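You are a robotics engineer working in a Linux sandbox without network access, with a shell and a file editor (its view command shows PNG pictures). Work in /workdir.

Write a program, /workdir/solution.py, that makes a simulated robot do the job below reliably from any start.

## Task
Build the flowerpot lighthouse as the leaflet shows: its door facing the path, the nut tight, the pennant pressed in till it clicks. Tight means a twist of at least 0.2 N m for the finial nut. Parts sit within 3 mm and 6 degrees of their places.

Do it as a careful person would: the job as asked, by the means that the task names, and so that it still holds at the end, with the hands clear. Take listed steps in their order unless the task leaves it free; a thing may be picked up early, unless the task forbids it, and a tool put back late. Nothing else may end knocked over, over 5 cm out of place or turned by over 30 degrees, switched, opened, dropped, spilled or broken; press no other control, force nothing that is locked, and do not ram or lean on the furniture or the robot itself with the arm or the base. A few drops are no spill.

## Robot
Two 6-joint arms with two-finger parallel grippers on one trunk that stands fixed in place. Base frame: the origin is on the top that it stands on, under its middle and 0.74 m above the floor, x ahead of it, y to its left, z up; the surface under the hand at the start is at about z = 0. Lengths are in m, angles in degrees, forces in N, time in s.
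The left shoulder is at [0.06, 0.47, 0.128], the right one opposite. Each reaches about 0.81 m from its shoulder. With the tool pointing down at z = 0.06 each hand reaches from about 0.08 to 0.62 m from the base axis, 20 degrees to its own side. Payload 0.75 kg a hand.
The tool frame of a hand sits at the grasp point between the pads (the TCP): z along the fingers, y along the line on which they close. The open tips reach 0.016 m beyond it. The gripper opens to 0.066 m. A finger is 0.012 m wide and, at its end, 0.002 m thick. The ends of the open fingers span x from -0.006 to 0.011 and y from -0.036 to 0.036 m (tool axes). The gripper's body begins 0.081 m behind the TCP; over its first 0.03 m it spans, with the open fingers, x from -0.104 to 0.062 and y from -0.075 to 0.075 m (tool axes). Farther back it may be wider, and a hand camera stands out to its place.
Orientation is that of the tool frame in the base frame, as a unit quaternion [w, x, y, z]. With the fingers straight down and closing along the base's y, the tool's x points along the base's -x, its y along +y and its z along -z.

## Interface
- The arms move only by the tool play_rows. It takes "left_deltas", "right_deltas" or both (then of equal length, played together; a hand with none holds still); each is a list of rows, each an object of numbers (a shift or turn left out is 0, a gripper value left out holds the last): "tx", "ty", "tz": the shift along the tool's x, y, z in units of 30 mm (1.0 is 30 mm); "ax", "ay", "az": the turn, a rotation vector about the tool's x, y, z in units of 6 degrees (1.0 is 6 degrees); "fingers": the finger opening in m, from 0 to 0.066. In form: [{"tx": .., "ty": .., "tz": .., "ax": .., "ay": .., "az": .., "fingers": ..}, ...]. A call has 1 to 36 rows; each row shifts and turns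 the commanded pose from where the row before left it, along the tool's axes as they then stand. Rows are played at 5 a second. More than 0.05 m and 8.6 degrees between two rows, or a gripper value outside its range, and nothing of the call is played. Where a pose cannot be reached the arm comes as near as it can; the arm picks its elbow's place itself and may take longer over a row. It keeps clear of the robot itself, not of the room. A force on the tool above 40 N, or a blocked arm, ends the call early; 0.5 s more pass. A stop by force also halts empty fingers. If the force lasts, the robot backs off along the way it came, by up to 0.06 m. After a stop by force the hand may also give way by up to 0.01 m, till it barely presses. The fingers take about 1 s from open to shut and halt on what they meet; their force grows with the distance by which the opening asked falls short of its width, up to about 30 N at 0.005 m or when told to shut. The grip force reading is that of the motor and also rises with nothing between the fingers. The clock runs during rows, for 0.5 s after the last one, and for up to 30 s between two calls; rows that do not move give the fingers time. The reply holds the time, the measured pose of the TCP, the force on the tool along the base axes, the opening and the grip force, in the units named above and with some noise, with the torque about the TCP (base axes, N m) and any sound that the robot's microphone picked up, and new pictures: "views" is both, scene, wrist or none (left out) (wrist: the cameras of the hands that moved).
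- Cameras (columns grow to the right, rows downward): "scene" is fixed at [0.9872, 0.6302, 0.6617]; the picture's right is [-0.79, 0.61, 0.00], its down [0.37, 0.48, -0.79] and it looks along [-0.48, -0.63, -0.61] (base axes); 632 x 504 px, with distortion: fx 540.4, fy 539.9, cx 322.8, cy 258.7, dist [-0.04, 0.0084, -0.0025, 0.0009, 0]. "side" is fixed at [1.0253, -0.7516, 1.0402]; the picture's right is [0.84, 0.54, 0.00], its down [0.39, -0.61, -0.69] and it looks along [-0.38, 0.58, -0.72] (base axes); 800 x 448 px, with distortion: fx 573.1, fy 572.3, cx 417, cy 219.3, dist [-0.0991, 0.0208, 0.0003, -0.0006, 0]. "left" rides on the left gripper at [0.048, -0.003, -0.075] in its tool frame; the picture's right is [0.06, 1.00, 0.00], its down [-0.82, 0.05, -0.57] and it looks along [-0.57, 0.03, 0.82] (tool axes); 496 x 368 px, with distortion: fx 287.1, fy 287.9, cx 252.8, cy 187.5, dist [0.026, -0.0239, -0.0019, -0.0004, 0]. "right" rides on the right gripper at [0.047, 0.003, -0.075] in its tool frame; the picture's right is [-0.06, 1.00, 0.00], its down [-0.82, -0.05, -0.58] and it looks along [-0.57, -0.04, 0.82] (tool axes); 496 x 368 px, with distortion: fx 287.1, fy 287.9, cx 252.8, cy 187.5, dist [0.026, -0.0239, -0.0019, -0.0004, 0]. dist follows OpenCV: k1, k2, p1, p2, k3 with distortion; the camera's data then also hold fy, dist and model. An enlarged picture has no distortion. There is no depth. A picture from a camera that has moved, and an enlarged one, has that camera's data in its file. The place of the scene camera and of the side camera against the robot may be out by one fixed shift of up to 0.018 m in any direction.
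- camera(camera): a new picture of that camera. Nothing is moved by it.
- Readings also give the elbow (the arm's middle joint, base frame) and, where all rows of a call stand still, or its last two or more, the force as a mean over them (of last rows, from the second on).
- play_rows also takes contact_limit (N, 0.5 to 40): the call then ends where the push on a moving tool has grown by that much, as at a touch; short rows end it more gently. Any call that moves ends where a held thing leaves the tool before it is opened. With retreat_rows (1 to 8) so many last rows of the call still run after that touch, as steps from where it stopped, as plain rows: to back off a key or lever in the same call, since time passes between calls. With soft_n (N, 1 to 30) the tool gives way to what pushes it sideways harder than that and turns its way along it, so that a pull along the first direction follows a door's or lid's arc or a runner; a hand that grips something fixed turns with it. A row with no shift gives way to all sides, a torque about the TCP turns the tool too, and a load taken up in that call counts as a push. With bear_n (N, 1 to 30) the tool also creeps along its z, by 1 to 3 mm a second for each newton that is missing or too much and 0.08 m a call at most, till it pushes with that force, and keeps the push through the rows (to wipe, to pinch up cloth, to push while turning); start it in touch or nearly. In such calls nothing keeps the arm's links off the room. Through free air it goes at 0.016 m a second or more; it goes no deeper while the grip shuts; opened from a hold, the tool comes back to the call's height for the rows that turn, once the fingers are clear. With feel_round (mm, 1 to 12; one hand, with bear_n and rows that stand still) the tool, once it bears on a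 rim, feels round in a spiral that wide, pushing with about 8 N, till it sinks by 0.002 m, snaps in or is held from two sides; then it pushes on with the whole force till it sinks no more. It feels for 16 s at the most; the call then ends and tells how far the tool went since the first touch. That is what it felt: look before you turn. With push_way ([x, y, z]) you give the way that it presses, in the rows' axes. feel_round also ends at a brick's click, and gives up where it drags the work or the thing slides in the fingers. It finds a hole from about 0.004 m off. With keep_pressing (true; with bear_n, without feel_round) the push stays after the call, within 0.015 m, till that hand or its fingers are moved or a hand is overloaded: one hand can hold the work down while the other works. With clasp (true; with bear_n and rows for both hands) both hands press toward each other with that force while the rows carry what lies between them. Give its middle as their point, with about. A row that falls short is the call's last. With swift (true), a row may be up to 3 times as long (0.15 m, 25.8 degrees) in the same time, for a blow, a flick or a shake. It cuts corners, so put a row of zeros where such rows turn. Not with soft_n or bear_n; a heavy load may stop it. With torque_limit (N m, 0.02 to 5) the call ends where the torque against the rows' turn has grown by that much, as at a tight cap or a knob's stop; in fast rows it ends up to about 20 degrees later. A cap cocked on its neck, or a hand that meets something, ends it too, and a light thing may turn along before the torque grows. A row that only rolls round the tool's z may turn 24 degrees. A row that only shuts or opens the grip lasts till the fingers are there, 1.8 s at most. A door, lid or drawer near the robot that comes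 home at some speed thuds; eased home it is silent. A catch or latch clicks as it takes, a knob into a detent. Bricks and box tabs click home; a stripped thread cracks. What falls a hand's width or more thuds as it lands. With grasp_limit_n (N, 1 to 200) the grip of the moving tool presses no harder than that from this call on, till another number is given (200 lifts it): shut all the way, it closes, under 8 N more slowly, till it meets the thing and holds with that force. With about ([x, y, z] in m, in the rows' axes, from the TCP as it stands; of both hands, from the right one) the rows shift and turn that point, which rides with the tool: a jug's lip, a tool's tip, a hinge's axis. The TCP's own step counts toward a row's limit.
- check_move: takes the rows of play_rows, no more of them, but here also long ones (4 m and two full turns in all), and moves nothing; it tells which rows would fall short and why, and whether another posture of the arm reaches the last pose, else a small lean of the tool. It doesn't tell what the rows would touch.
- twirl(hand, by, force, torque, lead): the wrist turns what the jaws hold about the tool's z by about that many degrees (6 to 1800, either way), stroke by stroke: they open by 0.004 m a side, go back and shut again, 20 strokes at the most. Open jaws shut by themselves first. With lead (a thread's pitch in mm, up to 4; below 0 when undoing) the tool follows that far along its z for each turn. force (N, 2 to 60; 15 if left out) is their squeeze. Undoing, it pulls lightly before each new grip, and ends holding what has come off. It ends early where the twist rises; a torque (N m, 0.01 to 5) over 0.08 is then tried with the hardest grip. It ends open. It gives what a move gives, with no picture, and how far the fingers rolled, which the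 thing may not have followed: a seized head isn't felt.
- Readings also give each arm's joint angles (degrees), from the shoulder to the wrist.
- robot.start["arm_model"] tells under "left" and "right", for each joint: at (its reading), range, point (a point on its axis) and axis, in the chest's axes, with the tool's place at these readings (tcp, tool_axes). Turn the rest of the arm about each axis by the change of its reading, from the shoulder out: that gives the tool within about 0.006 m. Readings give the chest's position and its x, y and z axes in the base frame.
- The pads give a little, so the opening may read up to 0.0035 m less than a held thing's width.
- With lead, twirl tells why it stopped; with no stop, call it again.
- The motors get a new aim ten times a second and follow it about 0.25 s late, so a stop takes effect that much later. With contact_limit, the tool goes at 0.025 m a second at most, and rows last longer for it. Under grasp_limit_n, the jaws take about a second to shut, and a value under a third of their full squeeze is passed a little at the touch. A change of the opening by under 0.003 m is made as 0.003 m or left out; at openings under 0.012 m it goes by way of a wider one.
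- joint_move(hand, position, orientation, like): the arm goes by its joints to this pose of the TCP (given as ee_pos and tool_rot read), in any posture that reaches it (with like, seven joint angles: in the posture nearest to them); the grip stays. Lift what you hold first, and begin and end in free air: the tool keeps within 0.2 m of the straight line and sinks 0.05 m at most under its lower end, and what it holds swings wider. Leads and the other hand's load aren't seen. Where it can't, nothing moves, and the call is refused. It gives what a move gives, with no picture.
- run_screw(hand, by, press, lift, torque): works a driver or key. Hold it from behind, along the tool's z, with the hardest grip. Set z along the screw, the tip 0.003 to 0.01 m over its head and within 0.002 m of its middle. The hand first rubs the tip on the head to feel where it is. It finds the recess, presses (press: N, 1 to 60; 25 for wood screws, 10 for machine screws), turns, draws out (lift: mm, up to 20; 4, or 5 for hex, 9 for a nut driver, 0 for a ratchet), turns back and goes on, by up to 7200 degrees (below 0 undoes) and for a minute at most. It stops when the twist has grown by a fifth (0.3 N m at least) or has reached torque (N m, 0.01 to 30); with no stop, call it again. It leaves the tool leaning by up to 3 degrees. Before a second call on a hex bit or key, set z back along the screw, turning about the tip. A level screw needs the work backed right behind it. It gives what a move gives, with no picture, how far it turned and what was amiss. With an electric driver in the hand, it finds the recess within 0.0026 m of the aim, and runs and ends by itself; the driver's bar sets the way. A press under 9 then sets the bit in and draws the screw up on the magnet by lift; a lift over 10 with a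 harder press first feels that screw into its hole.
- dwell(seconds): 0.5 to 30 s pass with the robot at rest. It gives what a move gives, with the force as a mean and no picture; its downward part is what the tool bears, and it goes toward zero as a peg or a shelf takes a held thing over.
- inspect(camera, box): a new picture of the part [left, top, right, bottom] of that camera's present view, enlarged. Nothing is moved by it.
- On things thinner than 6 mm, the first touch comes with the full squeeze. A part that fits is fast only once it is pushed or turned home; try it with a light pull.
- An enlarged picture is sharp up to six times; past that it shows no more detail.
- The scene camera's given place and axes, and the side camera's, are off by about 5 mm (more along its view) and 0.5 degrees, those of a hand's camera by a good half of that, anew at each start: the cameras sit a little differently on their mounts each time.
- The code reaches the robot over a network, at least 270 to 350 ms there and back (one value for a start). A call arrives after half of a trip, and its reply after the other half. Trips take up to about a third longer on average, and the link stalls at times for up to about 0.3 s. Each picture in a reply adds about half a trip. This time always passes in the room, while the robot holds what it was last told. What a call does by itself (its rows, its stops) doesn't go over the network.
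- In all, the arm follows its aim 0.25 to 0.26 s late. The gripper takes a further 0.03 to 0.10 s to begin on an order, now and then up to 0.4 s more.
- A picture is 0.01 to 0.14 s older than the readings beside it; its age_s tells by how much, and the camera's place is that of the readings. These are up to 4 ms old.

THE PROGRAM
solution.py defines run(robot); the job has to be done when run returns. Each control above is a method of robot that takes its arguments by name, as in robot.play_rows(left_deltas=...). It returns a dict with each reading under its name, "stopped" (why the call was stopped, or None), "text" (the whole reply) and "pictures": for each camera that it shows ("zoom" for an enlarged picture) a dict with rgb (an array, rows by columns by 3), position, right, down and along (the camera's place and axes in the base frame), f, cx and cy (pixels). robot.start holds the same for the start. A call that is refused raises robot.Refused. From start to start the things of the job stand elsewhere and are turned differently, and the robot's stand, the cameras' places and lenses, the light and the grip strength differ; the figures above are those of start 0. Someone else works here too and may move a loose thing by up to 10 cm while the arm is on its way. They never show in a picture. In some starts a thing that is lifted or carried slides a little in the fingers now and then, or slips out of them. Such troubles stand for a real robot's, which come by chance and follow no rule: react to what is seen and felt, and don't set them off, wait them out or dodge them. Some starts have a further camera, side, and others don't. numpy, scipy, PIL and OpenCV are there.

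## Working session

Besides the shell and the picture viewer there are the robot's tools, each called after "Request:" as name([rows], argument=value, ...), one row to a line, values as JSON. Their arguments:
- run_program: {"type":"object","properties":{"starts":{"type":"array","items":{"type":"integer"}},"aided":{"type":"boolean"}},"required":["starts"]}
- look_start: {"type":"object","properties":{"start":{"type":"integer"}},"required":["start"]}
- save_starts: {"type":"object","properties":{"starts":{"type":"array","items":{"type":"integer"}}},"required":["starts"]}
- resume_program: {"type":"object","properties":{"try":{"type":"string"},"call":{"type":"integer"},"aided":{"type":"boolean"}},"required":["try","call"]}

Start 0 reads:
clock: 0.0
left_ee_pos: [0.3121, 0.1669, 0.2751]
left_tool_rot: [-0.007, 0.003, 1.0, 0.008]
left_ft_force: [-0.2, -0.3, -0.2]
left_moment: [0.0, 0.0, -0.04]
left_opening: 0.0661
left_gripper_force: 0.0
left_joint angles: [50.2, 8.7, 0.0, 69.8, 0.0, 102.7, 49.9]
left_elbow: [0.127, 0.39, 0.4149]
right_ee_pos: [0.3327, -0.1127, 0.2188]
right_tool_rot: [-0.006, -0.004, 1.0, -0.008]
right_ft_force: [-0.4, -0.3, 0.0]
right_moment: [0.0, -0.01, -0.01]
right_opening: 0.0661
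right_gripper_force: 0.0
right_joint angles: [52.7, 19.2, 0.0, 65.7, 0.0, 96.3, 52.2]
right_elbow: [0.1538, -0.3468, 0.3919]
chest position: [0.0001, 0.0001, 0.1279]
chest axes: [[1.0, -0.0002, 0.0], [0.0002, 1.0, 0.0], [0.0, 0.0, 1.0]]
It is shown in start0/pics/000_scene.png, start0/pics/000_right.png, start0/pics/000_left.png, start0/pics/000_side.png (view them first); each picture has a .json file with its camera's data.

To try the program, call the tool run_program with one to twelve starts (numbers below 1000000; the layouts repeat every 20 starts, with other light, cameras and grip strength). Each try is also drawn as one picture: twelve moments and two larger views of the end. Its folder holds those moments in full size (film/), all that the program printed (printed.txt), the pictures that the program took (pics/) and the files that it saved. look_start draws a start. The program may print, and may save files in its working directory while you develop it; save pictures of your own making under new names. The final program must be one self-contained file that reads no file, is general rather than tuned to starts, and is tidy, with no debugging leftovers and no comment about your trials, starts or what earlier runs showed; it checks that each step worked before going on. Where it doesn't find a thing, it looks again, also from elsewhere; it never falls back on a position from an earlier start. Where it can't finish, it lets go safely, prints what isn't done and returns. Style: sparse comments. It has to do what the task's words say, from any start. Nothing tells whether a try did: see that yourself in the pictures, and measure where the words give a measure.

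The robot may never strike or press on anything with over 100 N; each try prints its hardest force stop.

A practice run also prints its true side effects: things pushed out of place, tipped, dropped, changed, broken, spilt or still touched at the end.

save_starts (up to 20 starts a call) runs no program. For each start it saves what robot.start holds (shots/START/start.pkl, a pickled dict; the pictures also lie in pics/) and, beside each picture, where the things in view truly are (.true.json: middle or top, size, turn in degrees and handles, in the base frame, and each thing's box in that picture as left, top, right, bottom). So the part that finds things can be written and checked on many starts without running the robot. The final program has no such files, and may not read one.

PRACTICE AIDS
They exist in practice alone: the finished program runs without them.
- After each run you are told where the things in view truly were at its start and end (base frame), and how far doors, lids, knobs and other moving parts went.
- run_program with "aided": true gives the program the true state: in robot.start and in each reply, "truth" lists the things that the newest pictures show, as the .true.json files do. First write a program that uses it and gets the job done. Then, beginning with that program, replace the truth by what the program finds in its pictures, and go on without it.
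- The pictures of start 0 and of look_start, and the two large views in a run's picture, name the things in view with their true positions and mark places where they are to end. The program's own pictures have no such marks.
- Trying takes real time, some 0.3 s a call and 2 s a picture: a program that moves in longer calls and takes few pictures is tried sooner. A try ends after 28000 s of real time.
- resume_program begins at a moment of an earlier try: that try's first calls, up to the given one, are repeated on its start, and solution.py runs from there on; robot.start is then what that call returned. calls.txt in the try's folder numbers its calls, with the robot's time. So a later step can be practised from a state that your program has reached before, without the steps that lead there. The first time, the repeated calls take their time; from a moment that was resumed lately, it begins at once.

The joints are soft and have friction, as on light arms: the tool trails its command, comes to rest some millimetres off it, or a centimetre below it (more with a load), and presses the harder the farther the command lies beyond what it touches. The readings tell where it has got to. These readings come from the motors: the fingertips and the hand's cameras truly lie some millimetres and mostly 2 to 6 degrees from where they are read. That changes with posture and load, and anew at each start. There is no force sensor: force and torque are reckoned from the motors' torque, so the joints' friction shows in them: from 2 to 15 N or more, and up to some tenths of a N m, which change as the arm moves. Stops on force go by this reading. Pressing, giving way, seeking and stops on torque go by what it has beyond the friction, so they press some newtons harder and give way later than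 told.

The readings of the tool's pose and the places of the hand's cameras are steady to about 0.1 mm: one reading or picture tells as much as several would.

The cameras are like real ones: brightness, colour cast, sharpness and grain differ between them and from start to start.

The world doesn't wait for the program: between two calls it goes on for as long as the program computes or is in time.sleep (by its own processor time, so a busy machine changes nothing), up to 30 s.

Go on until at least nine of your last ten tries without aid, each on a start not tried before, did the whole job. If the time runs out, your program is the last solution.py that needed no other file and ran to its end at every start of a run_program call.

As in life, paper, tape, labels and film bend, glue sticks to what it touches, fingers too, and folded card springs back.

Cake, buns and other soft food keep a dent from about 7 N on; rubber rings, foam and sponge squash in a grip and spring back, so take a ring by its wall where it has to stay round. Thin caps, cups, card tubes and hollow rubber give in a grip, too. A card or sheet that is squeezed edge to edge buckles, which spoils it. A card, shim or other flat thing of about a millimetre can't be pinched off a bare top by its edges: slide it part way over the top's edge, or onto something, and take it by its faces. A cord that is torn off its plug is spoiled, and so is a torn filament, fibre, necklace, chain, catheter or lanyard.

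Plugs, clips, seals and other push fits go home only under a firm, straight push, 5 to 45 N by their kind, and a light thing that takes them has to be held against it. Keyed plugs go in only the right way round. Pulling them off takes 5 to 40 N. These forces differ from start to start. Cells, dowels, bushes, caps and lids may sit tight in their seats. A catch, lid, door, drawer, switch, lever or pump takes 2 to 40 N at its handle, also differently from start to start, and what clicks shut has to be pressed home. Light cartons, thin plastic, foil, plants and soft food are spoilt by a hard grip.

```bash
cd /workdir; ls -laR . | head -50; nproc; free -g; python3 -c "import cv2, scipy, numpy; print(cv2.__version__, scipy.__version__, numpy.__version__)"; python3 --version; pip list 2>/dev/null | head -50
```

```text
.:
total 16
drwxr-xr-x  4 agent agent 4096 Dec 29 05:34 .
drwxr-xr-x 22 root  root  4096 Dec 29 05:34 ..
drwxr-xr-x  2 agent agent 4096 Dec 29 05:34 pics
drwxr-xr-x  3 agent agent 4096 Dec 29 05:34 start0

./pics:
total 8
drwxr-xr-x 2 agent agent 4096 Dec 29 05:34 .
drwxr-xr-x 4 agent agent 4096 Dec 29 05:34 ..

./start0:
total 12
drwxr-xr-x 3 agent agent 4096 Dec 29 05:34 .
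drwxr-xr-x 4 agent agent 4096 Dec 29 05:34 ..
drwxr-xr-x 2 agent agent 4096 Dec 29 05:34 pics

./start0/pics:
total 1656
drwxr-xr-x 2 agent agent   4096 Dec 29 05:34 .
drwxr-xr-x 3 agent agent   4096 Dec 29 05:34 ..
-rw-r--r-- 1 agent agent    275 Jan  1  1970 000_left.json
-rw-r--r-- 1 agent agent 261923 Jan  1  1970 000_left.png
-rw-r--r-- 1 agent agent    278 Jan  1  1970 000_right.json
-rw-r--r-- 1 agent agent 260452 Jan  1  1970 000_right.png
-rw-r--r-- 1 agent agent    274 Jan  1  1970 000_scene.json
-rw-r--r-- 1 agent agent 556384 Jan  1  1970 000_scene.png
-rw-r--r-- 1 agent agent    275 Jan  1  1970 000_side.json
-rw-r--r-- 1 agent agent 587811 Jan  1  1970 000_side.png
2
               total        used        free      shared  buff/cache   available
Mem:               3           0           3           0           0           3
Swap:              0           0           0
4.12.0 1.16.1 2.3.5
Python 3.13.15
```

View /workdir/start0/pics/000_scene.png

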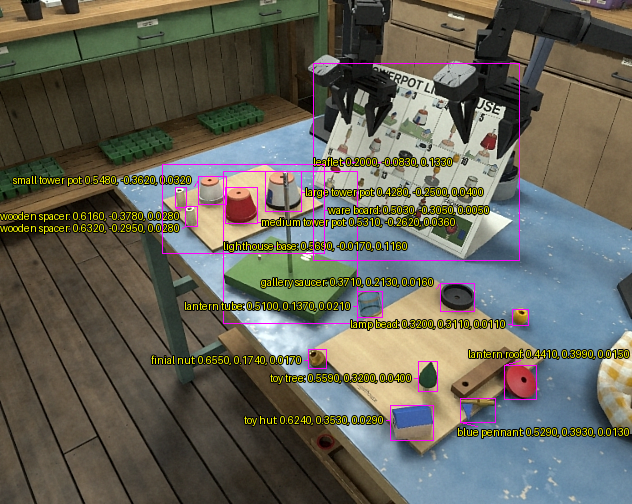

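View /workdir/start0/pics/000_side.png

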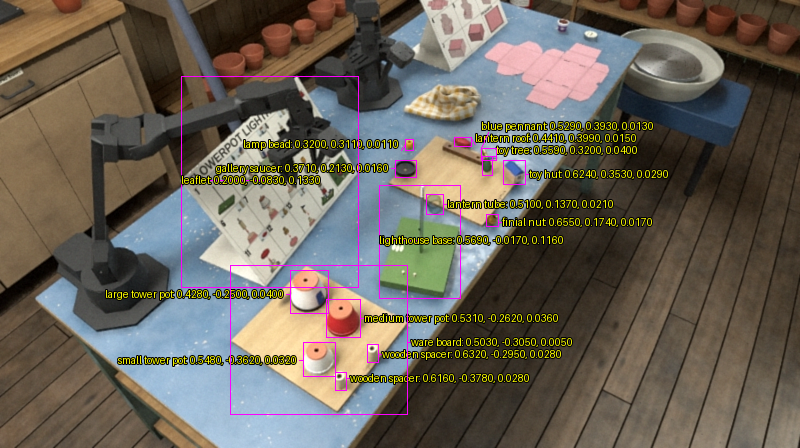

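View /workdir/start0/pics/000_left.png

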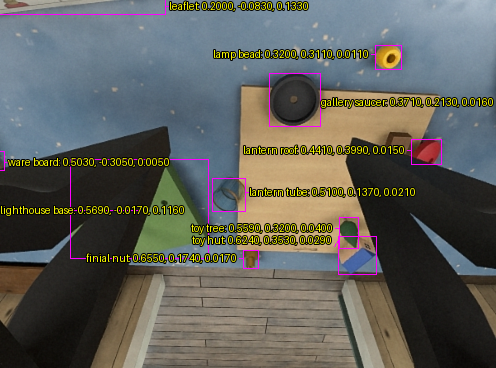

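View /workdir/start0/pics/000_right.png

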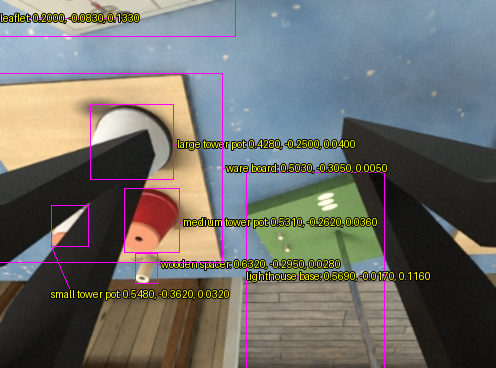

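Request:
save_starts(starts=[0,1,2,3,4,5,6,7,8,9,10,11,12,13,14,15,16,17,18,19])

```text
shots/0: start.pkl, pics/000_scene.true.json, pics/000_right.true.json, pics/000_left.true.json, pics/000_side.true.json
shots/1: start.pkl, pics/000_scene.true.json, pics/000_right.true.json, pics/000_left.true.json, pics/000_side.true.json
shots/2: start.pkl, pics/000_scene.true.json, pics/000_right.true.json, pics/000_left.true.json, pics/000_side.true.json
shots/3: start.pkl, pics/000_scene.true.json, pics/000_right.true.json, pics/000_left.true.json, pics/000_side.true.json
shots/4: start.pkl, pics/000_scene.true.json, pics/000_right.true.json, pics/000_left.true.json, pics/000_side.true.json
shots/5: start.pkl, pics/000_scene.true.json, pics/000_right.true.json, pics/000_left.true.json, pics/000_side.true.json
shots/6: start.pkl, pics/000_scene.true.json, pics/000_right.true.json, pics/000_left.true.json, pics/000_side.true.json
shots/7: start.pkl, pics/000_scene.true.json, pics/000_right.true.json, pics/000_left.true.json, pics/000_side.true.json
shots/8: start.pkl, pics/000_scene.true.json, pics/000_right.true.json, pics/000_left.true.json, pics/000_side.true.json
shots/9: start.pkl, pics/000_scene.true.json, pics/000_right.true.json, pics/000_left.true.json, pics/000_side.true.json
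shots/10: start.pkl, pics/000_scene.true.json, pics/000_right.true.json, pics/000_left.true.json, pics/000_side.true.json
shots/11: start.pkl, pics/000_scene.true.json, pics/000_right.true.json, pics/000_left.true.json, pics/000_side.true.json
shots/12: start.pkl, pics/000_scene.true.json, pics/000_right.true.json, pics/000_left.true.json, pics/000_side.true.json
shots/13: start.pkl, pics/000_scene.true.json, pics/000_right.true.json, pics/000_left.true.json, pics/000_side.true.json
shots/14: start.pkl, pics/000_scene.true.json, pics/000_right.true.json, pics/000_left.true.json, pics/000_side.true.json
shots/15: start.pkl, pics/000_scene.true.json, pics/000_right.true.json, pics/000_left.true.json, pics/000_side.true.json
shots/16: start.pkl, pics/000_scene.true.json, pics/000_right.true.json, pics/000_left.true.json, pics/000_side.true.json
shots/17: start.pkl, pics/000_scene.true.json, pics/000_right.true.json, pics/000_left.true.json, pics/000_side.true.json
shots/18: start.pkl, pics/000_scene.true.json, pics/000_right.true.json, pics/000_left.true.json, pics/000_side.true.json
shots/19: start.pkl, pics/000_scene.true.json, pics/000_right.true.json, pics/000_left.true.json, pics/000_side.true.json
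```

```bash
cd /workdir; cat start0/pics/*.json; ls -R shots | head -40; cat shots/0/pics/*scene*.true.json
```

```text
{"position": [0.266, 0.1626, 0.3519], "right": [-0.0542, 0.9984, 0.0171], "down": [0.8244, 0.035, 0.5649], "along": [0.5634, 0.0447, -0.8249], "f": 287.1, "cx": 252.8, "cy": 187.5, "fy": 287.9, "dist": [0.026, -0.0239, -0.0019, -0.0004, 0], "model": "radial", "age_s": 0.032}{"position": [0.2856, -0.1103, 0.2961], "right": [0.053, 0.9984, -0.0174], "down": [0.8237, -0.0338, 0.566], "along": [0.5645, -0.0443, -0.8243], "f": 287.1, "cx": 252.8, "cy": 187.5, "fy": 287.9, "dist": [0.026, -0.0239, -0.0019, -0.0004, 0], "model": "radial", "age_s": 0.041}{"position": [0.9872, 0.6302, 0.6617], "right": [-0.7948, 0.6068, 0.0], "down": [0.3688, 0.483, -0.7942], "along": [-0.4819, -0.6312, -0.6077], "f": 540.4, "cx": 322.8, "cy": 258.7, "fy": 539.9, "dist": [-0.04, 0.0084, -0.0025, 0.0009, 0], "model": "radial", "age_s": 0.061}{"position": [1.0253, -0.7516, 1.0402], "right": [0.8398, 0.5429, 0.0], "down": [0.392, -0.6062, -0.692], "along": [-0.3757, 0.5811, -0.7219], "f": 573.1, "cx": 417.0, "cy": 219.3, "fy": 572.3, "dist": [-0.0991, 0.0208, 0.0003, -0.0006, 0], "model": "radial", "age_s": 0.109}shots:
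0
1
10
11
12
13
14
15
16
17
18
19
2
3
4
5
6
7
8
9

shots/0:
pics
start.pkl

shots/0/pics:
000_left.json
000_left.png
000_left.true.json
000_right.json
000_right.png
000_right.true.json
000_scene.json
000_scene.png
000_scene.true.json
000_side.json
000_side.png
000_side.true.json

{"time_s": 0.0, "things": [{"name": "lighthouse base", "centre": [0.569, -0.017, 0.116], "size": [0.2, 0.144, 0.231], "yaw": -70.0, "tilt": 0, "foot_top_z": [0.0, 0.231], "box": [223, 171, 357, 323]}, {"name": "large tower pot", "centre": [0.428, -0.25, 0.04], "size": [0.08, 0.078, 0.062], "yaw": 90.0, "tilt": 0, "foot_top_z": [0.009, 0.071], "box": [265, 171, 301, 211]}, {"name": "medium tower pot", "centre": [0.531, -0.262, 0.036], "size": [0.07, 0.068, 0.054], "yaw": 8.0, "tilt": 0, "foot_top_z": [0.009, 0.063], "box": [225, 187, 257, 223]}, {"name": "small tower pot", "centre": [0.548, -0.362, 0.032], "size": [0.06, 0.058, 0.046], "yaw": -71.0, "tilt": 0, "foot_top_z": [0.009, 0.055], "box": [198, 176, 226, 204]}, {"name": "wooden spacer", "centre": [0.616, -0.378, 0.028], "size": [0.019, 0.019, 0.038], "yaw": 159.0, "tilt": 0, "foot_top_z": [0.009, 0.047], "box": [175, 187, 186, 207]}, {"name": "wooden spacer", "centre": [0.632, -0.295, 0.028], "size": [0.019, 0.019, 0.038], "yaw": 141.0, "tilt": 0, "foot_top_z": [0.009, 0.047], "box": [185, 206, 197, 226]}, {"name": "gallery saucer", "centre": [0.371, 0.213, 0.016], "size": [0.058, 0.057, 0.014], "yaw": 2.0, "tilt": 0, "foot_top_z": [0.009, 0.023], "box": [440, 283, 474, 311]}, {"name": "lamp bead", "centre": [0.32, 0.311, 0.011], "size": [0.023, 0.023, 0.022], "yaw": -57.0, "tilt": 0, "foot_top_z": [0.0, 0.022], "box": [512, 309, 528, 325]}, {"name": "lantern tube", "centre": [0.51, 0.137, 0.021], "size": [0.038, 0.038, 0.032], "yaw": 67.0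, "tilt": 19, "foot_top_z": [-0.002, 0.045], "box": [357, 291, 382, 317]}, {"name": "lantern roof", "centre": [0.441, 0.399, 0.015], "size": [0.05, 0.05, 0.019], "yaw": 105.0, "tilt": 27, "foot_top_z": [-0.007, 0.037], "box": [504, 365, 536, 399]}, {"name": "toy hut", "centre": [0.624, 0.353, 0.029], "size": [0.033, 0.05, 0.039], "yaw": 61.0, "tilt": 0, "foot_top_z": [0.009, 0.048], "box": [390, 405, 433, 440]}, {"name": "toy tree", "centre": [0.559, 0.32, 0.04], "size": [0.026, 0.026, 0.062], "yaw": 108.0, "tilt": 0, "foot_top_z": [0.009, 0.071], "box": [418, 361, 437, 391]}, {"name": "finial nut", "centre": [0.655, 0.174, 0.017], "size": [0.026, 0.026, 0.026], "yaw": -60.0, "tilt": 23, "foot_top_z": [-0.002, 0.036], "box": [308, 349, 326, 368]}, {"name": "blue pennant", "centre": [0.529, 0.393, 0.013], "size": [0.036, 0.013, 0.049], "yaw": 47.0, "tilt": 92, "foot_top_z": [0.002, 0.024], "box": [460, 398, 495, 422]}, {"name": "leaflet", "centre": [0.2, -0.083, 0.133], "size": [0.42, 0.193, 0.265], "yaw": 98.0, "tilt": 0, "foot_top_z": [0.0, 0.265], "box": [313, 63, 519, 260]}, {"name": "ware board", "centre": [0.503, -0.305, 0.005], "size": [0.24, 0.28, 0.009], "yaw": 90.0, "tilt": 0, "foot_top_z": [0.0, 0.009], "box": [162, 164, 324, 253]}]}
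```

```bash
cd /workdir; cat > /tmp/a.py <<'E'
import pickle, json, numpy as np
s=pickle.load(open('shots/0/start.pkl','rb'))
for k,v in s.items():
    if k=='pictures':
        for c,p in v.items(): print(c,{kk:(vv.shape if hasattr(vv,'shape') and vv.ndim>1 else vv) for kk,vv in p.items()})
    else: print(k,v)
for i in range(20):
    th={}
    for c in ['scene','side','left','right']:
        try: t=json.load(open(f'shots/{i}/pics/000_{c}.true.json'))
        except: print('no',c); continue
        for x in t['things']: th[(x['name'],tuple(x['centre']))]=x
    print('---',i)
    for k in sorted(th):
        x=th[k]; print('  ',x['name'],x['centre'],x['size'],x['yaw'],x['tilt'],x['foot_top_z'],{a:b for a,b in x.items() if a not in('name','centre','size','yaw','tilt','foot_top_z','box')} or '')
E
python3 /tmp/a.py
```

```text
stopped None
text clock: 0.0
left_ee_pos: [0.3121, 0.1669, 0.2751]
left_tool_rot: [-0.007, 0.003, 1.0, 0.008]
left_ft_force: [-0.2, -0.3, -0.2]
left_moment: [0.0, 0.0, -0.04]
left_opening: 0.0661
left_gripper_force: 0.0
left_joint angles: [50.2, 8.7, 0.0, 69.8, 0.0, 102.7, 49.9]
left_elbow: [0.127, 0.39, 0.4149]
right_ee_pos: [0.3327, -0.1127, 0.2188]
right_tool_rot: [-0.006, -0.004, 1.0, -0.008]
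right_ft_force: [-0.4, -0.3, 0.0]
right_moment: [0.0, -0.01, -0.01]
right_opening: 0.0661
right_gripper_force: 0.0
right_joint angles: [52.7, 19.2, 0.0, 65.7, 0.0, 96.3, 52.2]
right_elbow: [0.1538, -0.3468, 0.3919]
chest position: [0.0001, 0.0001, 0.1279]
chest axes: [[1.0, -0.0002, 0.0], [0.0002, 1.0, 0.0], [0.0, 0.0, 1.0]]
clock 0.0
left_ee_pos [0.3121, 0.1669, 0.2751]
left_tool_rot [-0.007, 0.003, 1.0, 0.008]
left_ft_force [-0.2, -0.3, -0.2]
left_moment [0.0, 0.0, -0.04]
left_opening 0.0661
left_gripper_force 0.0
left_joint angles [50.2, 8.7, 0.0, 69.8, 0.0, 102.7, 49.9]
left_elbow [0.127, 0.39, 0.4149]
right_ee_pos [0.3327, -0.1127, 0.2188]
right_tool_rot [-0.006, -0.004, 1.0, -0.008]
right_ft_force [-0.4, -0.3, 0.0]
right_moment [0.0, -0.01, -0.01]
right_opening 0.0661
right_gripper_force 0.0
right_joint angles [52.7, 19.2, 0.0, 65.7, 0.0, 96.3, 52.2]
right_elbow [0.1538, -0.3468, 0.3919]
chest position [0.0001, 0.0001, 0.1279]
chest axes [[1.0, -0.0002, 0.0], [0.0002, 1.0, 0.0], [0.0, 0.0, 1.0]]
scene {'position': array([0.9872, 0.6302, 0.6617]), 'right': array([-0.7948,  0.6068,  0.    ]), 'down': array([ 0.3688,  0.483 , -0.7942]), 'along': array([-0.4819, -0.6312, -0.6077]), 'f': 540.4, 'cx': 322.8, 'cy': 258.7, 'fy': 539.9, 'dist': array([-0.04  ,  0.0084, -0.0025,  0.0009,  0.    ]), 'model': 'radial', 'age_s': 0.061, 'rgb': (504, 632, 3)}
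right {'position': array([ 0.2856, -0.1103,  0.2961]), 'right': array([ 0.053 ,  0.9984, -0.0174]), 'down': array([ 0.8237, -0.0338,  0.566 ]), 'along': array([ 0.5645, -0.0443, -0.8243]), 'f': 287.1, 'cx': 252.8, 'cy': 187.5, 'fy': 287.9, 'dist': array([ 0.026 , -0.0239, -0.0019, -0.0004,  0.    ]), 'model': 'radial', 'age_s': 0.041, 'rgb': (368, 496, 3)}
left {'position': array([0.266 , 0.1626, 0.3519]), 'right': array([-0.0542,  0.9984,  0.0171]), 'down': array([0.8244, 0.035 , 0.5649]), 'along': array([ 0.5634,  0.0447, -0.8249]), 'f': 287.1, 'cx': 252.8, 'cy': 187.5, 'fy': 287.9, 'dist': array([ 0.026 , -0.0239, -0.0019, -0.0004,  0.    ]), 'model': 'radial', 'age_s': 0.032, 'rgb': (368, 496, 3)}
side {'position': array([ 1.0253, -0.7516,  1.0402]), 'right': array([0.8398, 0.5429, 0.    ]), 'down': array([ 0.392 , -0.6062, -0.692 ]), 'along': array([-0.3757,  0.5811, -0.7219]), 'f': 573.1, 'cx': 417.0, 'cy': 219.3, 'fy': 572.3, 'dist': array([-0.0991,  0.0208,  0.0003, -0.0006,  0.    ]), 'model': 'radial', 'age_s': 0.109, 'rgb': (448, 800, 3)}
arm_model {'left': {'at': [50.25, 8.75, 0.0, 69.84, 0.04, 102.68, 49.91], 'range': [[-175.0, 175.0], [-104.0, 70.0], [0.0, 0.0], [2.0, 178.0], [-175.0, 175.0], [-105.0, 126.0], [-175.0, 175.0]], 'point': [[0.06, 0.47, -0.048], [0.06, 0.47, 0.0], [0.06, 0.47, 0.0], [0.1268, 0.3897, 0.2875], [0.2522, 0.239, 0.3271], [0.3149, 0.1636, 0.3469], [0.3133, 0.1653, 0.2421]], 'axis': [[0.0, 0.0, -1.0], [0.7688, 0.6395, 0.0], [0.0, 0.0, 0.0], [0.7688, 0.6395, 0.0], [-0.6269, 0.7536, -0.1979], [0.7689, 0.6394, -0.0008], [0.0147, -0.0165, 0.9998]], 'slides': [False, False, False, False, False, False, False], 'tcp': [0.312, 0.1669, 0.1472], 'tool_axes': [[-0.9999, 0.0052, 0.014], [0.0054, 0.9999, 0.0164], [-0.0139, 0.0165, -0.9998]]}, 'right':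 {'at': [52.65, 19.17, 0.0, 65.71, 0.01, 96.32, 52.22], 'range': [[-175.0, 175.0], [-104.0, 70.0], [0.0, 0.0], [2.0, 178.0], [-175.0, 175.0], [-105.0, 126.0], [-175.0, 175.0]], 'point': [[0.06, -0.47, -0.048], [0.06, -0.47, 0.0], [0.06, -0.47, 0.0], [0.1539, -0.347, 0.2638], [0.2747, -0.1886, 0.2817], [0.3352, -0.1094, 0.2906], [0.3338, -0.1112, 0.1859]], 'axis': [[0.0, 0.0, 1.0], [-0.795, 0.6066, 0.0], [0.0, 0.0, 0.0], [-0.795, 0.6066, 0.0], [0.6042, 0.7918, 0.0891], [-0.795, 0.6066, 0.0002], [-0.013, -0.0166, -0.9998]], 'slides': [False, False, False, False, False, False, False], 'tcp': [0.3327, -0.1127, 0.0909], 'tool_axes': [[-0.9999, -0.0068, 0.0123], [-0.007, 0.9998, -0.0165], [-0.0122, -0.0166, -0.9998]]}}
--- 0
   blue pennant [0.529, 0.393, 0.013] [0.036, 0.013, 0.049] 47.0 92 [0.002, 0.024] 
   finial nut [0.655, 0.174, 0.017] [0.026, 0.026, 0.026] -60.0 23 [-0.002, 0.036] 
   gallery saucer [0.371, 0.213, 0.016] [0.058, 0.057, 0.014] 2.0 0 [0.009, 0.023] 
   lamp bead [0.32, 0.311, 0.011] [0.023, 0.023, 0.022] -57.0 0 [0.0, 0.022] 
   lantern roof [0.441, 0.399, 0.015] [0.05, 0.05, 0.019] 105.0 27 [-0.007, 0.037] 
   lantern tube [0.51, 0.137, 0.021] [0.038, 0.038, 0.032] 67.0 19 [-0.002, 0.045] 
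   large tower pot [0.428, -0.25, 0.04] [0.08, 0.078, 0.062] 90.0 0 [0.009, 0.071] 
   leaflet [0.2, -0.083, 0.133] [0.42, 0.193, 0.265] 98.0 0 [0.0, 0.265] 
   lighthouse base [0.569, -0.017, 0.116] [0.2, 0.144, 0.231] -70.0 0 [0.0, 0.231] 
   medium tower pot [0.531, -0.262, 0.036] [0.07, 0.068, 0.054] 8.0 0 [0.009, 0.063] 
   small tower pot [0.548, -0.362, 0.032] [0.06, 0.058, 0.046] -71.0 0 [0.009, 0.055] 
   toy hut [0.624, 0.353, 0.029] [0.033, 0.05, 0.039] 61.0 0 [0.009, 0.048] 
   toy tree [0.559, 0.32, 0.04] [0.026, 0.026, 0.062] 108.0 0 [0.009, 0.071] 
   ware board [0.503, -0.305, 0.005] [0.24, 0.28, 0.009] 90.0 0 [0.0, 0.009] 
   wooden spacer [0.616, -0.378, 0.028] [0.019, 0.019, 0.038] 159.0 0 [0.009, 0.047] 
   wooden spacer [0.632, -0.295, 0.028] [0.019, 0.019, 0.038] 141.0 0 [0.009, 0.047] 
--- 1
   blue pennant [0.621, 0.33, 0.013] [0.036, 0.013, 0.049] 160.0 90 [0.004, 0.023] 
   finial nut [0.463, 0.379, 0.022] [0.026, 0.026, 0.026] 162.0 0 [0.009, 0.035] 
   gallery saucer [0.404, 0.279, 0.016] [0.058, 0.057, 0.014] -108.0 0 [0.009, 0.023] 
   lamp bead [0.344, 0.389, 0.011] [0.023, 0.023, 0.022] 81.0 0 [0.0, 0.022] 
   lantern roof [0.485, 0.266, 0.019] [0.05, 0.05, 0.019] -65.0 0 [0.009, 0.028] 
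   lantern tube [0.528, 0.194, 0.025] [0.038, 0.038, 0.032] -41.0 0 [0.009, 0.041] 
   large tower pot [0.435, -0.274, 0.04] [0.08, 0.078, 0.062] 127.0 0 [0.009, 0.071] 
   leaflet [0.187, -0.047, 0.133] [0.42, 0.193, 0.265] 94.0 0 [0.0, 0.265] 
   lighthouse base [0.525, -0.007, 0.116] [0.2, 0.144, 0.231] -57.0 0 [0.0, 0.231] 
   medium tower pot [0.458, -0.401, 0.036] [0.07, 0.068, 0.054] -43.0 0 [0.009, 0.063] 
   small tower pot [0.627, -0.3, 0.032] [0.06, 0.058, 0.046] -77.0 0 [0.009, 0.055] 
   toy hut [0.614, 0.199, 0.029] [0.033, 0.05, 0.039] -87.0 0 [0.009, 0.048] 
   toy tree [0.543, 0.384, 0.04] [0.026, 0.026, 0.062] 112.0 0 [0.009, 0.071] 
   ware board [0.5, 0.27, 0.012] [0.24, 0.28, 0.024] 90.0 0 [0.0, 0.024] 
   wooden spacer [0.553, -0.243, 0.028] [0.019, 0.019, 0.038] 75.0 0 [0.009, 0.047] 
   wooden spacer [0.56, -0.397, 0.028] [0.019, 0.019, 0.038] 104.0 0 [0.009, 0.047] 
--- 2
   blue pennant [0.605, 0.241, 0.013] [0.036, 0.013, 0.049] -4.0 90 [0.004, 0.023] 
   finial nut [0.555, 0.166, 0.022] [0.026, 0.026, 0.026] 148.0 0 [0.009, 0.035] 
   gallery saucer [0.402, 0.394, 0.014] [0.058, 0.057, 0.014] 115.0 16 [-0.003, 0.03] 
   lamp bead [0.431, 0.285, 0.02] [0.023, 0.023, 0.022] -76.0 0 [0.009, 0.031] 
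   lantern roof [0.503, 0.297, 0.019] [0.05, 0.05, 0.019] 96.0 0 [0.009, 0.028] 
   lantern tube [0.494, 0.132, 0.021] [0.038, 0.038, 0.032] -70.0 17 [-0.001, 0.043] 
   large tower pot [0.496, -0.204, 0.04] [0.08, 0.078, 0.062] 82.0 0 [0.009, 0.071] 
   leaflet [0.258, 0.001, 0.133] [0.42, 0.193, 0.265] 91.0 0 [0.0, 0.265] 
   lighthouse base [0.547, 0.014, 0.116] [0.2, 0.144, 0.231] 5.0 0 [0.0, 0.231] 
   medium tower pot [0.477, -0.336, 0.036] [0.07, 0.068, 0.054] 105.0 0 [0.009, 0.063] 
   small tower pot [0.58, -0.367, 0.032] [0.06, 0.058, 0.046] 25.0 0 [0.009, 0.055] 
   toy hut [0.662, 0.16, 0.029] [0.033, 0.05, 0.039] 125.0 0 [0.009, 0.048] 
   toy tree [0.582, 0.392, 0.04] [0.026, 0.026, 0.062] -158.0 0 [0.009, 0.071] 
   ware board [0.563, -0.269, 0.005] [0.24, 0.28, 0.009] 82.0 0 [0.0, 0.009] 
   wooden spacer [0.574, -0.284, 0.028] [0.019, 0.019, 0.038] 175.0 0 [0.009, 0.047] 
   wooden spacer [0.725, -0.323, 0.009] [0.019, 0.019, 0.038] -95.0 90 [-0.004, 0.021] 
--- 3
   blue pennant [0.537, 0.307, 0.005] [0.036, 0.013, 0.049] 43.0 78 [-0.013, 0.023] 
   finial nut [0.629, 0.205, 0.022] [0.026, 0.026, 0.026] -160.0 0 [0.009, 0.035] 
   gallery saucer [0.341, 0.191, 0.012] [0.058, 0.057, 0.014] -76.0 13 [-0.002, 0.027] 
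   lamp bead [0.401, 0.096, 0.02] [0.023, 0.023, 0.022] 67.0 0 [0.009, 0.031] 
   lantern roof [0.425, 0.179, 0.019] [0.05, 0.05, 0.019] -55.0 0 [0.009, 0.028] 
   lantern tube [0.606, 0.301, 0.022] [0.038, 0.038, 0.032] -2.0 20 [0.0, 0.043] 
   large tower pot [0.425, -0.315, 0.04] [0.08, 0.078, 0.062] 90.0 0 [0.009, 0.071] 
   leaflet [0.121, 0.83, 0.133] [0.42, 0.193, 0.265] 90.0 0 [0.0, 0.265] 
   leaflet [0.186, -0.093, 0.133] [0.42, 0.193, 0.265] 96.0 0 [0.0, 0.265] 
   lighthouse base [0.543, -0.099, 0.116] [0.2, 0.144, 0.231] -62.0 0 [0.0, 0.231] 
   medium tower pot [0.538, -0.282, 0.036] [0.07, 0.068, 0.054] -1.0 0 [0.009, 0.063] 
   small tower pot [0.543, -0.497, 0.031] [0.06, 0.058, 0.046] 104.0 18 [-0.002, 0.064] 
   toy hut [0.675, 0.109, 0.016] [0.033, 0.05, 0.039] -173.0 89 [0.0, 0.033] 
   toy tree [0.46, 0.072, 0.04] [0.026, 0.026, 0.062] 166.0 0 [0.009, 0.071] 
   wooden spacer [0.6, -0.31, 0.028] [0.019, 0.019, 0.038] -152.0 0 [0.009, 0.047] 
   wooden spacer [0.618, -0.513, 0.009] [0.019, 0.019, 0.038] 2.0 90 [-0.004, 0.021] 
--- 4
   blue pennant [0.474, 0.203, 0.013] [0.036, 0.013, 0.049] 85.0 90 [0.004, 0.023] 
   finial nut [0.472, 0.288, 0.022] [0.026, 0.026, 0.026] -12.0 0 [0.009, 0.035] 
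   gallery saucer [0.362, 0.178, 0.016] [0.058, 0.057, 0.014] 158.0 0 [0.009, 0.023] 
   lamp bead [0.345, 0.282, 0.011] [0.023, 0.023, 0.022] 87.0 90 [-0.004, 0.026] 
   lantern roof [0.54, 0.164, 0.019] [0.05, 0.05, 0.019] -160.0 0 [0.009, 0.028] 
   lantern tube [0.604, 0.034, 0.021] [0.038, 0.038, 0.032] -116.0 20 [-0.002, 0.045] 
   large tower pot [0.423, -0.32, 0.04] [0.08, 0.078, 0.062] 87.0 0 [0.009, 0.071] 
   leaflet [0.188, -0.051, 0.133] [0.42, 0.193, 0.265] 88.0 0 [0.0, 0.265] 
   lighthouse base [0.553, -0.099, 0.116] [0.2, 0.144, 0.231] 168.0 0 [0.0, 0.231] 
   medium tower pot [0.533, -0.288, 0.036] [0.07, 0.068, 0.054] -165.0 0 [0.009, 0.063] 
   small tower pot [0.633, -0.472, 0.032] [0.06, 0.058, 0.046] 118.0 0 [0.009, 0.055] 
   toy hut [0.603, 0.303, 0.025] [0.033, 0.05, 0.039] -134.0 14 [0.0, 0.051] 
   toy tree [0.608, 0.128, 0.04] [0.026, 0.026, 0.062] -25.0 0 [0.009, 0.071] 
   ware board [0.496, 0.176, 0.012] [0.24, 0.28, 0.024] 85.0 0 [0.0, 0.024] 
   wooden spacer [0.517, -0.446, 0.028] [0.019, 0.019, 0.038] -162.0 0 [0.009, 0.047] 
   wooden spacer [0.609, -0.322, 0.028] [0.019, 0.019, 0.038] -162.0 0 [0.009, 0.047] 
--- 5
   blue pennant [0.453, 0.142, 0.01] [0.036, 0.013, 0.049] 6.0 114 [-0.009, 0.029] 
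   finial nut [0.435, 0.419, 0.012] [0.026, 0.026, 0.026] 173.0 90 [-0.005, 0.029] 
   gallery saucer [0.372, 0.292, 0.016] [0.058, 0.057, 0.014] -106.0 0 [0.009, 0.023] 
   lamp bead [0.365, 0.379, 0.02] [0.023, 0.023, 0.022] 104.0 0 [0.009, 0.031] 
   lantern roof [0.653, 0.27, 0.014] [0.05, 0.05, 0.019] 55.0 23 [-0.009, 0.037] 
   lantern tube [0.541, 0.206, 0.025] [0.038, 0.038, 0.032] 30.0 0 [0.009, 0.041] 
   large tower pot [0.459, -0.175, 0.04] [0.08, 0.078, 0.062] 113.0 0 [0.009, 0.071] 
   leaflet [0.215, -0.042, 0.133] [0.42, 0.193, 0.265] 85.0 0 [0.0, 0.265] 
   lighthouse base [0.51, 0.0, 0.116] [0.2, 0.144, 0.231] 90.0 0 [0.0, 0.231] 
   medium tower pot [0.473, -0.376, 0.036] [0.07, 0.068, 0.054] -50.0 0 [0.009, 0.063] 
   small tower pot [0.644, -0.289, 0.031] [0.06, 0.058, 0.046] -107.0 17 [-0.001, 0.063] 
   toy hut [0.607, 0.36, 0.029] [0.033, 0.05, 0.039] 37.0 0 [0.009, 0.048] 
   toy tree [0.518, 0.326, 0.04] [0.026, 0.026, 0.062] -48.0 0 [0.009, 0.071] 
   ware board [0.5, 0.27, 0.012] [0.24, 0.28, 0.024] 90.0 0 [0.0, 0.024] 
   wooden spacer [0.558, -0.38, 0.028] [0.019, 0.019, 0.038] 9.0 0 [0.009, 0.047] 
   wooden spacer [0.619, -0.391, 0.028] [0.019, 0.019, 0.038] 176.0 0 [0.009, 0.047] 
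--- 6
   blue pennant [0.604, 0.409, 0.013] [0.036, 0.013, 0.049] 83.0 90 [0.004, 0.023] 
   finial nut [0.58, 0.21, 0.022] [0.026, 0.026, 0.026] 110.0 0 [0.009, 0.035] 
   gallery saucer [0.345, 0.364, 0.012] [0.058, 0.057, 0.014] -100.0 12 [-0.002, 0.026] 
   lamp bead [0.33, 0.268, 0.011] [0.023, 0.023, 0.022] 31.0 0 [0.0, 0.022] 
   lantern roof [0.486, 0.173, 0.015] [0.05, 0.05, 0.019] -109.0 26 [-0.008, 0.038] 
   lantern tube [0.645, 0.31, 0.025] [0.038, 0.038, 0.032] 153.0 0 [0.009, 0.041] 
   large tower pot [0.423, -0.211, 0.04] [0.08, 0.078, 0.062] 87.0 0 [0.009, 0.071] 
   leaflet [0.216, -0.002, 0.133] [0.42, 0.193, 0.265] 86.0 0 [0.0, 0.265] 
   lighthouse base [0.552, -0.008, 0.116] [0.2, 0.144, 0.231] 18.0 0 [0.0, 0.231] 
   medium tower pot [0.454, -0.348, 0.036] [0.07, 0.068, 0.054] 74.0 0 [0.009, 0.063] 
   small tower pot [0.638, -0.373, 0.03] [0.06, 0.058, 0.046] -116.0 14 [-0.001, 0.061] 
   toy hut [0.638, 0.227, 0.029] [0.033, 0.05, 0.039] 173.0 0 [0.009, 0.048] 
   toy tree [0.431, 0.319, 0.04] [0.026, 0.026, 0.062] 164.0 0 [0.009, 0.071] 
   ware board [0.509, 0.304, 0.012] [0.24, 0.28, 0.024] 94.0 0 [0.0, 0.024] 
   wooden spacer [0.515, -0.185, 0.028] [0.019, 0.019, 0.038] -9.0 0 [0.009, 0.047] 
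   wooden spacer [0.578, -0.22, 0.028] [0.019, 0.019, 0.038] 61.0 0 [0.009, 0.047] 
--- 7
   blue pennant [0.584, 0.244, 0.013] [0.036, 0.013, 0.049] -13.0 90 [0.004, 0.023] 
   finial nut [0.43, 0.329, 0.011] [0.026, 0.026, 0.026] 6.0 107 [-0.009, 0.031] 
   gallery saucer [0.392, 0.118, 0.016] [0.058, 0.057, 0.014] -173.0 0 [0.009, 0.023] 
   lamp bead [0.369, 0.275, 0.02] [0.023, 0.023, 0.022] -163.0 0 [0.009, 0.031] 
   lantern roof [0.625, 0.039, 0.01] [0.05, 0.05, 0.019] 102.0 0 [0.0, 0.019] 
   lantern tube [0.643, 0.157, 0.022] [0.038, 0.038, 0.032] 22.0 23 [-0.002, 0.046] 
   large tower pot [0.463, -0.284, 0.04] [0.08, 0.078, 0.062] -180.0 0 [0.009, 0.071] 
   leaflet [0.212, -0.126, 0.133] [0.42, 0.193, 0.265] 94.0 0 [0.0, 0.265] 
   lighthouse base [0.477, -0.095, 0.116] [0.2, 0.144, 0.231] 91.0 0 [0.0, 0.231] 
   medium tower pot [0.477, -0.437, 0.036] [0.07, 0.068, 0.054] 163.0 0 [0.009, 0.063] 
   small tower pot [0.582, -0.271, 0.032] [0.06, 0.058, 0.046] 144.0 0 [0.009, 0.055] 
   toy hut [0.652, 0.231, 0.02] [0.033, 0.05, 0.039] -170.0 0 [0.0, 0.039] 
   toy tree [0.433, 0.186, 0.021] [0.026, 0.026, 0.062] -130.0 106 [-0.003, 0.046] 
   ware board [0.492, 0.18, 0.012] [0.24, 0.28, 0.024] 93.0 0 [0.0, 0.024] 
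   wooden spacer [0.55, -0.427, 0.028] [0.019, 0.019, 0.038] -82.0 0 [0.009, 0.047] 
   wooden spacer [0.569, -0.483, 0.028] [0.019, 0.019, 0.038] 43.0 0 [0.009, 0.047] 
--- 8
   blue pennant [0.452, 0.225, 0.013] [0.036, 0.013, 0.049] -110.0 90 [0.004, 0.023] 
   finial nut [0.615, 0.119, 0.022] [0.026, 0.026, 0.026] 143.0 0 [0.009, 0.035] 
   gallery saucer [0.361, 0.257, 0.015] [0.058, 0.057, 0.014] -75.0 19 [-0.003, 0.033] 
   lamp bead [0.385, 0.165, 0.02] [0.023, 0.023, 0.022] -143.0 0 [0.009, 0.031] 
   lantern roof [0.616, 0.273, 0.019] [0.05, 0.05, 0.019] -75.0 0 [0.009, 0.028] 
   lantern tube [0.566, 0.054, 0.025] [0.038, 0.038, 0.032] 124.0 0 [0.009, 0.041] 
   large tower pot [0.438, -0.27, 0.04] [0.08, 0.078, 0.062] 168.0 0 [0.009, 0.071] 
   leaflet [0.219, -0.006, 0.133] [0.42, 0.193, 0.265] 90.0 0 [0.0, 0.265] 
   lighthouse base [0.487, -0.095, 0.116] [0.2, 0.144, 0.231] 86.0 0 [0.0, 0.231] 
   medium tower pot [0.464, -0.505, 0.033] [0.07, 0.068, 0.054] -166.0 11 [-0.001, 0.067] 
   small tower pot [0.584, -0.321, 0.032] [0.06, 0.058, 0.046] -126.0 0 [0.009, 0.055] 
   toy hut [0.441, 0.12, 0.029] [0.033, 0.05, 0.039] -160.0 0 [0.009, 0.048] 
   toy tree [0.639, 0.038, 0.031] [0.026, 0.026, 0.062] -54.0 0 [0.0, 0.062] 
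   ware board [0.503, 0.174, 0.012] [0.24, 0.28, 0.024] 88.0 0 [0.0, 0.024] 
   wooden spacer [0.613, -0.395, 0.028] [0.019, 0.019, 0.038] -120.0 0 [0.009, 0.047] 
   wooden spacer [0.668, -0.266, 0.009] [0.019, 0.019, 0.038] 104.0 90 [-0.004, 0.021] 
--- 9
   blue pennant [0.483, 0.065, 0.013] [0.036, 0.013, 0.049] 104.0 90 [0.004, 0.023] 
   finial nut [0.444, 0.287, 0.022] [0.026, 0.026, 0.026] -60.0 0 [0.009, 0.035] 
   gallery saucer [0.385, 0.103, 0.016] [0.058, 0.057, 0.014] 88.0 0 [0.009, 0.023] 
   lamp bead [0.379, 0.269, 0.02] [0.023, 0.023, 0.022] -156.0 0 [0.009, 0.031] 
   lantern roof [0.559, 0.105, 0.019] [0.05, 0.05, 0.019] -4.0 0 [0.009, 0.028] 
   lantern tube [0.657, 0.069, 0.021] [0.038, 0.038, 0.032] -132.0 17 [-0.002, 0.044] 
   large tower pot [0.437, -0.315, 0.04] [0.08, 0.078, 0.062] 86.0 0 [0.009, 0.071] 
   leaflet [0.181, -0.089, 0.133] [0.42, 0.193, 0.265] 88.0 0 [0.0, 0.265] 
   lighthouse base [0.528, -0.109, 0.116] [0.2, 0.144, 0.231] 96.0 0 [0.0, 0.231] 
   medium tower pot [0.475, -0.474, 0.036] [0.07, 0.068, 0.054] -49.0 0 [0.009, 0.063] 
   small tower pot [0.621, -0.441, 0.032] [0.06, 0.058, 0.046] -137.0 0 [0.009, 0.055] 
   toy hut [0.599, 0.228, 0.029] [0.033, 0.05, 0.039] -86.0 0 [0.009, 0.048] 
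   toy tree [0.514, 0.296, 0.031] [0.026, 0.026, 0.062] 159.0 0 [0.0, 0.062] 
   ware board [0.5, 0.17, 0.012] [0.24, 0.28, 0.024] 90.0 0 [0.0, 0.024] 
   wooden spacer [0.477, -0.39, 0.028] [0.019, 0.019, 0.038] -28.0 0 [0.009, 0.047] 
   wooden spacer [0.647, -0.279, 0.028] [0.019, 0.019, 0.038] 91.0 0 [0.009, 0.047] 
--- 10
   blue pennant [0.556, 0.323, 0.013] [0.036, 0.013, 0.049] -145.0 90 [0.004, 0.023] 
   finial nut [0.434, 0.403, 0.017] [0.026, 0.026, 0.026] 172.0 28 [-0.002, 0.037] 
   gallery saucer [0.388, 0.263, 0.016] [0.058, 0.057, 0.014] 11.0 0 [0.009, 0.023] 
   lamp bead [0.332, 0.342, 0.011] [0.023, 0.023, 0.022] 62.0 0 [0.0, 0.022] 
   lantern roof [0.444, 0.162, 0.019] [0.05, 0.05, 0.019] -67.0 0 [0.009, 0.028] 
   lantern tube [0.563, 0.137, 0.022] [0.038, 0.038, 0.032] -132.0 21 [-0.003, 0.046] 
   large tower pot [0.63, -0.346, 0.04] [0.08, 0.078, 0.062] 2.0 0 [0.009, 0.071] 
   leaflet [0.213, -0.036, 0.133] [0.42, 0.193, 0.265] 84.0 0 [0.0, 0.265] 
   lighthouse base [0.497, -0.003, 0.116] [0.2, 0.144, 0.231] 88.0 0 [0.0, 0.231] 
   medium tower pot [0.431, -0.295, 0.036] [0.07, 0.068, 0.054] -99.0 0 [0.009, 0.063] 
   small tower pot [0.516, -0.163, 0.032] [0.06, 0.058, 0.046] -3.0 0 [0.009, 0.055] 
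   toy hut [0.612, 0.216, 0.029] [0.033, 0.05, 0.039] -75.0 0 [0.009, 0.048] 
   toy tree [0.644, 0.281, 0.04] [0.026, 0.026, 0.062] -142.0 0 [0.009, 0.071] 
   ware board [0.513, 0.268, 0.012] [0.24, 0.28, 0.024] 89.0 0 [0.0, 0.024] 
   wooden spacer [0.511, -0.358, 0.028] [0.019, 0.019, 0.038] -32.0 0 [0.009, 0.047] 
   wooden spacer [0.652, -0.148, 0.019] [0.019, 0.019, 0.038] -61.0 0 [0.0, 0.038] 
--- 11
   blue pennant [0.48, 0.049, 0.01] [0.036, 0.013, 0.049] -51.0 90 [-0.005, 0.024] 
   finial nut [0.432, 0.303, 0.017] [0.026, 0.026, 0.026] 70.0 25 [-0.002, 0.036] 
   gallery saucer [0.376, 0.151, 0.016] [0.058, 0.057, 0.014] 5.0 0 [0.009, 0.023] 
   lamp bead [0.385, 0.244, 0.02] [0.023, 0.023, 0.022] 131.0 0 [0.009, 0.031] 
   lantern roof [0.582, 0.285, 0.019] [0.05, 0.05, 0.019] 96.0 0 [0.009, 0.028] 
   lantern tube [0.425, 0.036, 0.021] [0.038, 0.038, 0.032] -168.0 19 [-0.001, 0.044] 
   large tower pot [0.43, -0.315, 0.04] [0.08, 0.078, 0.062] -44.0 0 [0.009, 0.071] 
   leaflet [0.196, -0.087, 0.133] [0.42, 0.193, 0.265] 83.0 0 [0.0, 0.265] 
   lighthouse base [0.472, -0.104, 0.116] [0.2, 0.144, 0.231] 90.0 0 [0.0, 0.231] 
   medium tower pot [0.489, -0.473, 0.036] [0.07, 0.068, 0.054] -87.0 0 [0.009, 0.063] 
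   small tower pot [0.617, -0.327, 0.032] [0.06, 0.058, 0.046] -43.0 0 [0.009, 0.055] 
   toy hut [0.549, 0.029, 0.024] [0.033, 0.05, 0.039] -76.0 21 [0.0, 0.048] 
   toy tree [0.538, 0.213, 0.04] [0.026, 0.026, 0.062] 98.0 0 [0.009, 0.071] 
   ware board [0.5, 0.17, 0.012] [0.24, 0.28, 0.024] 90.0 0 [0.0, 0.024] 
   wooden spacer [0.534, -0.376, 0.028] [0.019, 0.019, 0.038] -120.0 0 [0.009, 0.047] 
   wooden spacer [0.602, -0.479, 0.028] [0.019, 0.019, 0.038] -154.0 0 [0.009, 0.047] 
--- 12
   blue pennant [0.608, 0.295, 0.008] [0.036, 0.013, 0.049] -64.0 79 [-0.003, 0.02] 
   finial nut [0.489, 0.192, 0.022] [0.026, 0.026, 0.026] 166.0 0 [0.009, 0.035] 
   gallery saucer [0.44, 0.112, 0.016] [0.058, 0.057, 0.014] 0.0 0 [0.009, 0.023] 
   lamp bead [0.423, 0.27, 0.02] [0.023, 0.023, 0.022] -129.0 0 [0.009, 0.031] 
   lantern roof [0.562, 0.18, 0.019] [0.05, 0.05, 0.019] 96.0 0 [0.009, 0.028] 
   lantern tube [0.698, 0.205, 0.025] [0.038, 0.038, 0.032] -178.0 0 [0.009, 0.041] 
   large tower pot [0.511, -0.279, 0.04] [0.08, 0.078, 0.062] -86.0 0 [0.009, 0.071] 
   leaflet [0.171, 0.83, 0.133] [0.42, 0.193, 0.265] 90.0 0 [0.0, 0.265] 
   lighthouse base [0.538, -0.1, 0.116] [0.2, 0.144, 0.231] -142.0 0 [0.0, 0.231] 
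   medium tower pot [0.507, -0.478, 0.036] [0.07, 0.068, 0.054] -171.0 0 [0.009, 0.063] 
   small tower pot [0.61, -0.334, 0.032] [0.06, 0.058, 0.046] -148.0 0 [0.009, 0.055] Traceback (most recent call last):
  File "/tmp/a.py", line 15, in <module>
    x=th[k]; print('  ',x['name'],x['centre'],x['size'],x['yaw'],x['tilt'],x['foot_top_z'],{a:b for a,b in x.items() if a not in('name','centre','size','yaw','tilt','foot_top_z','box')} or '')
                                              ~^^^^^^^^
KeyError: 'size'
```

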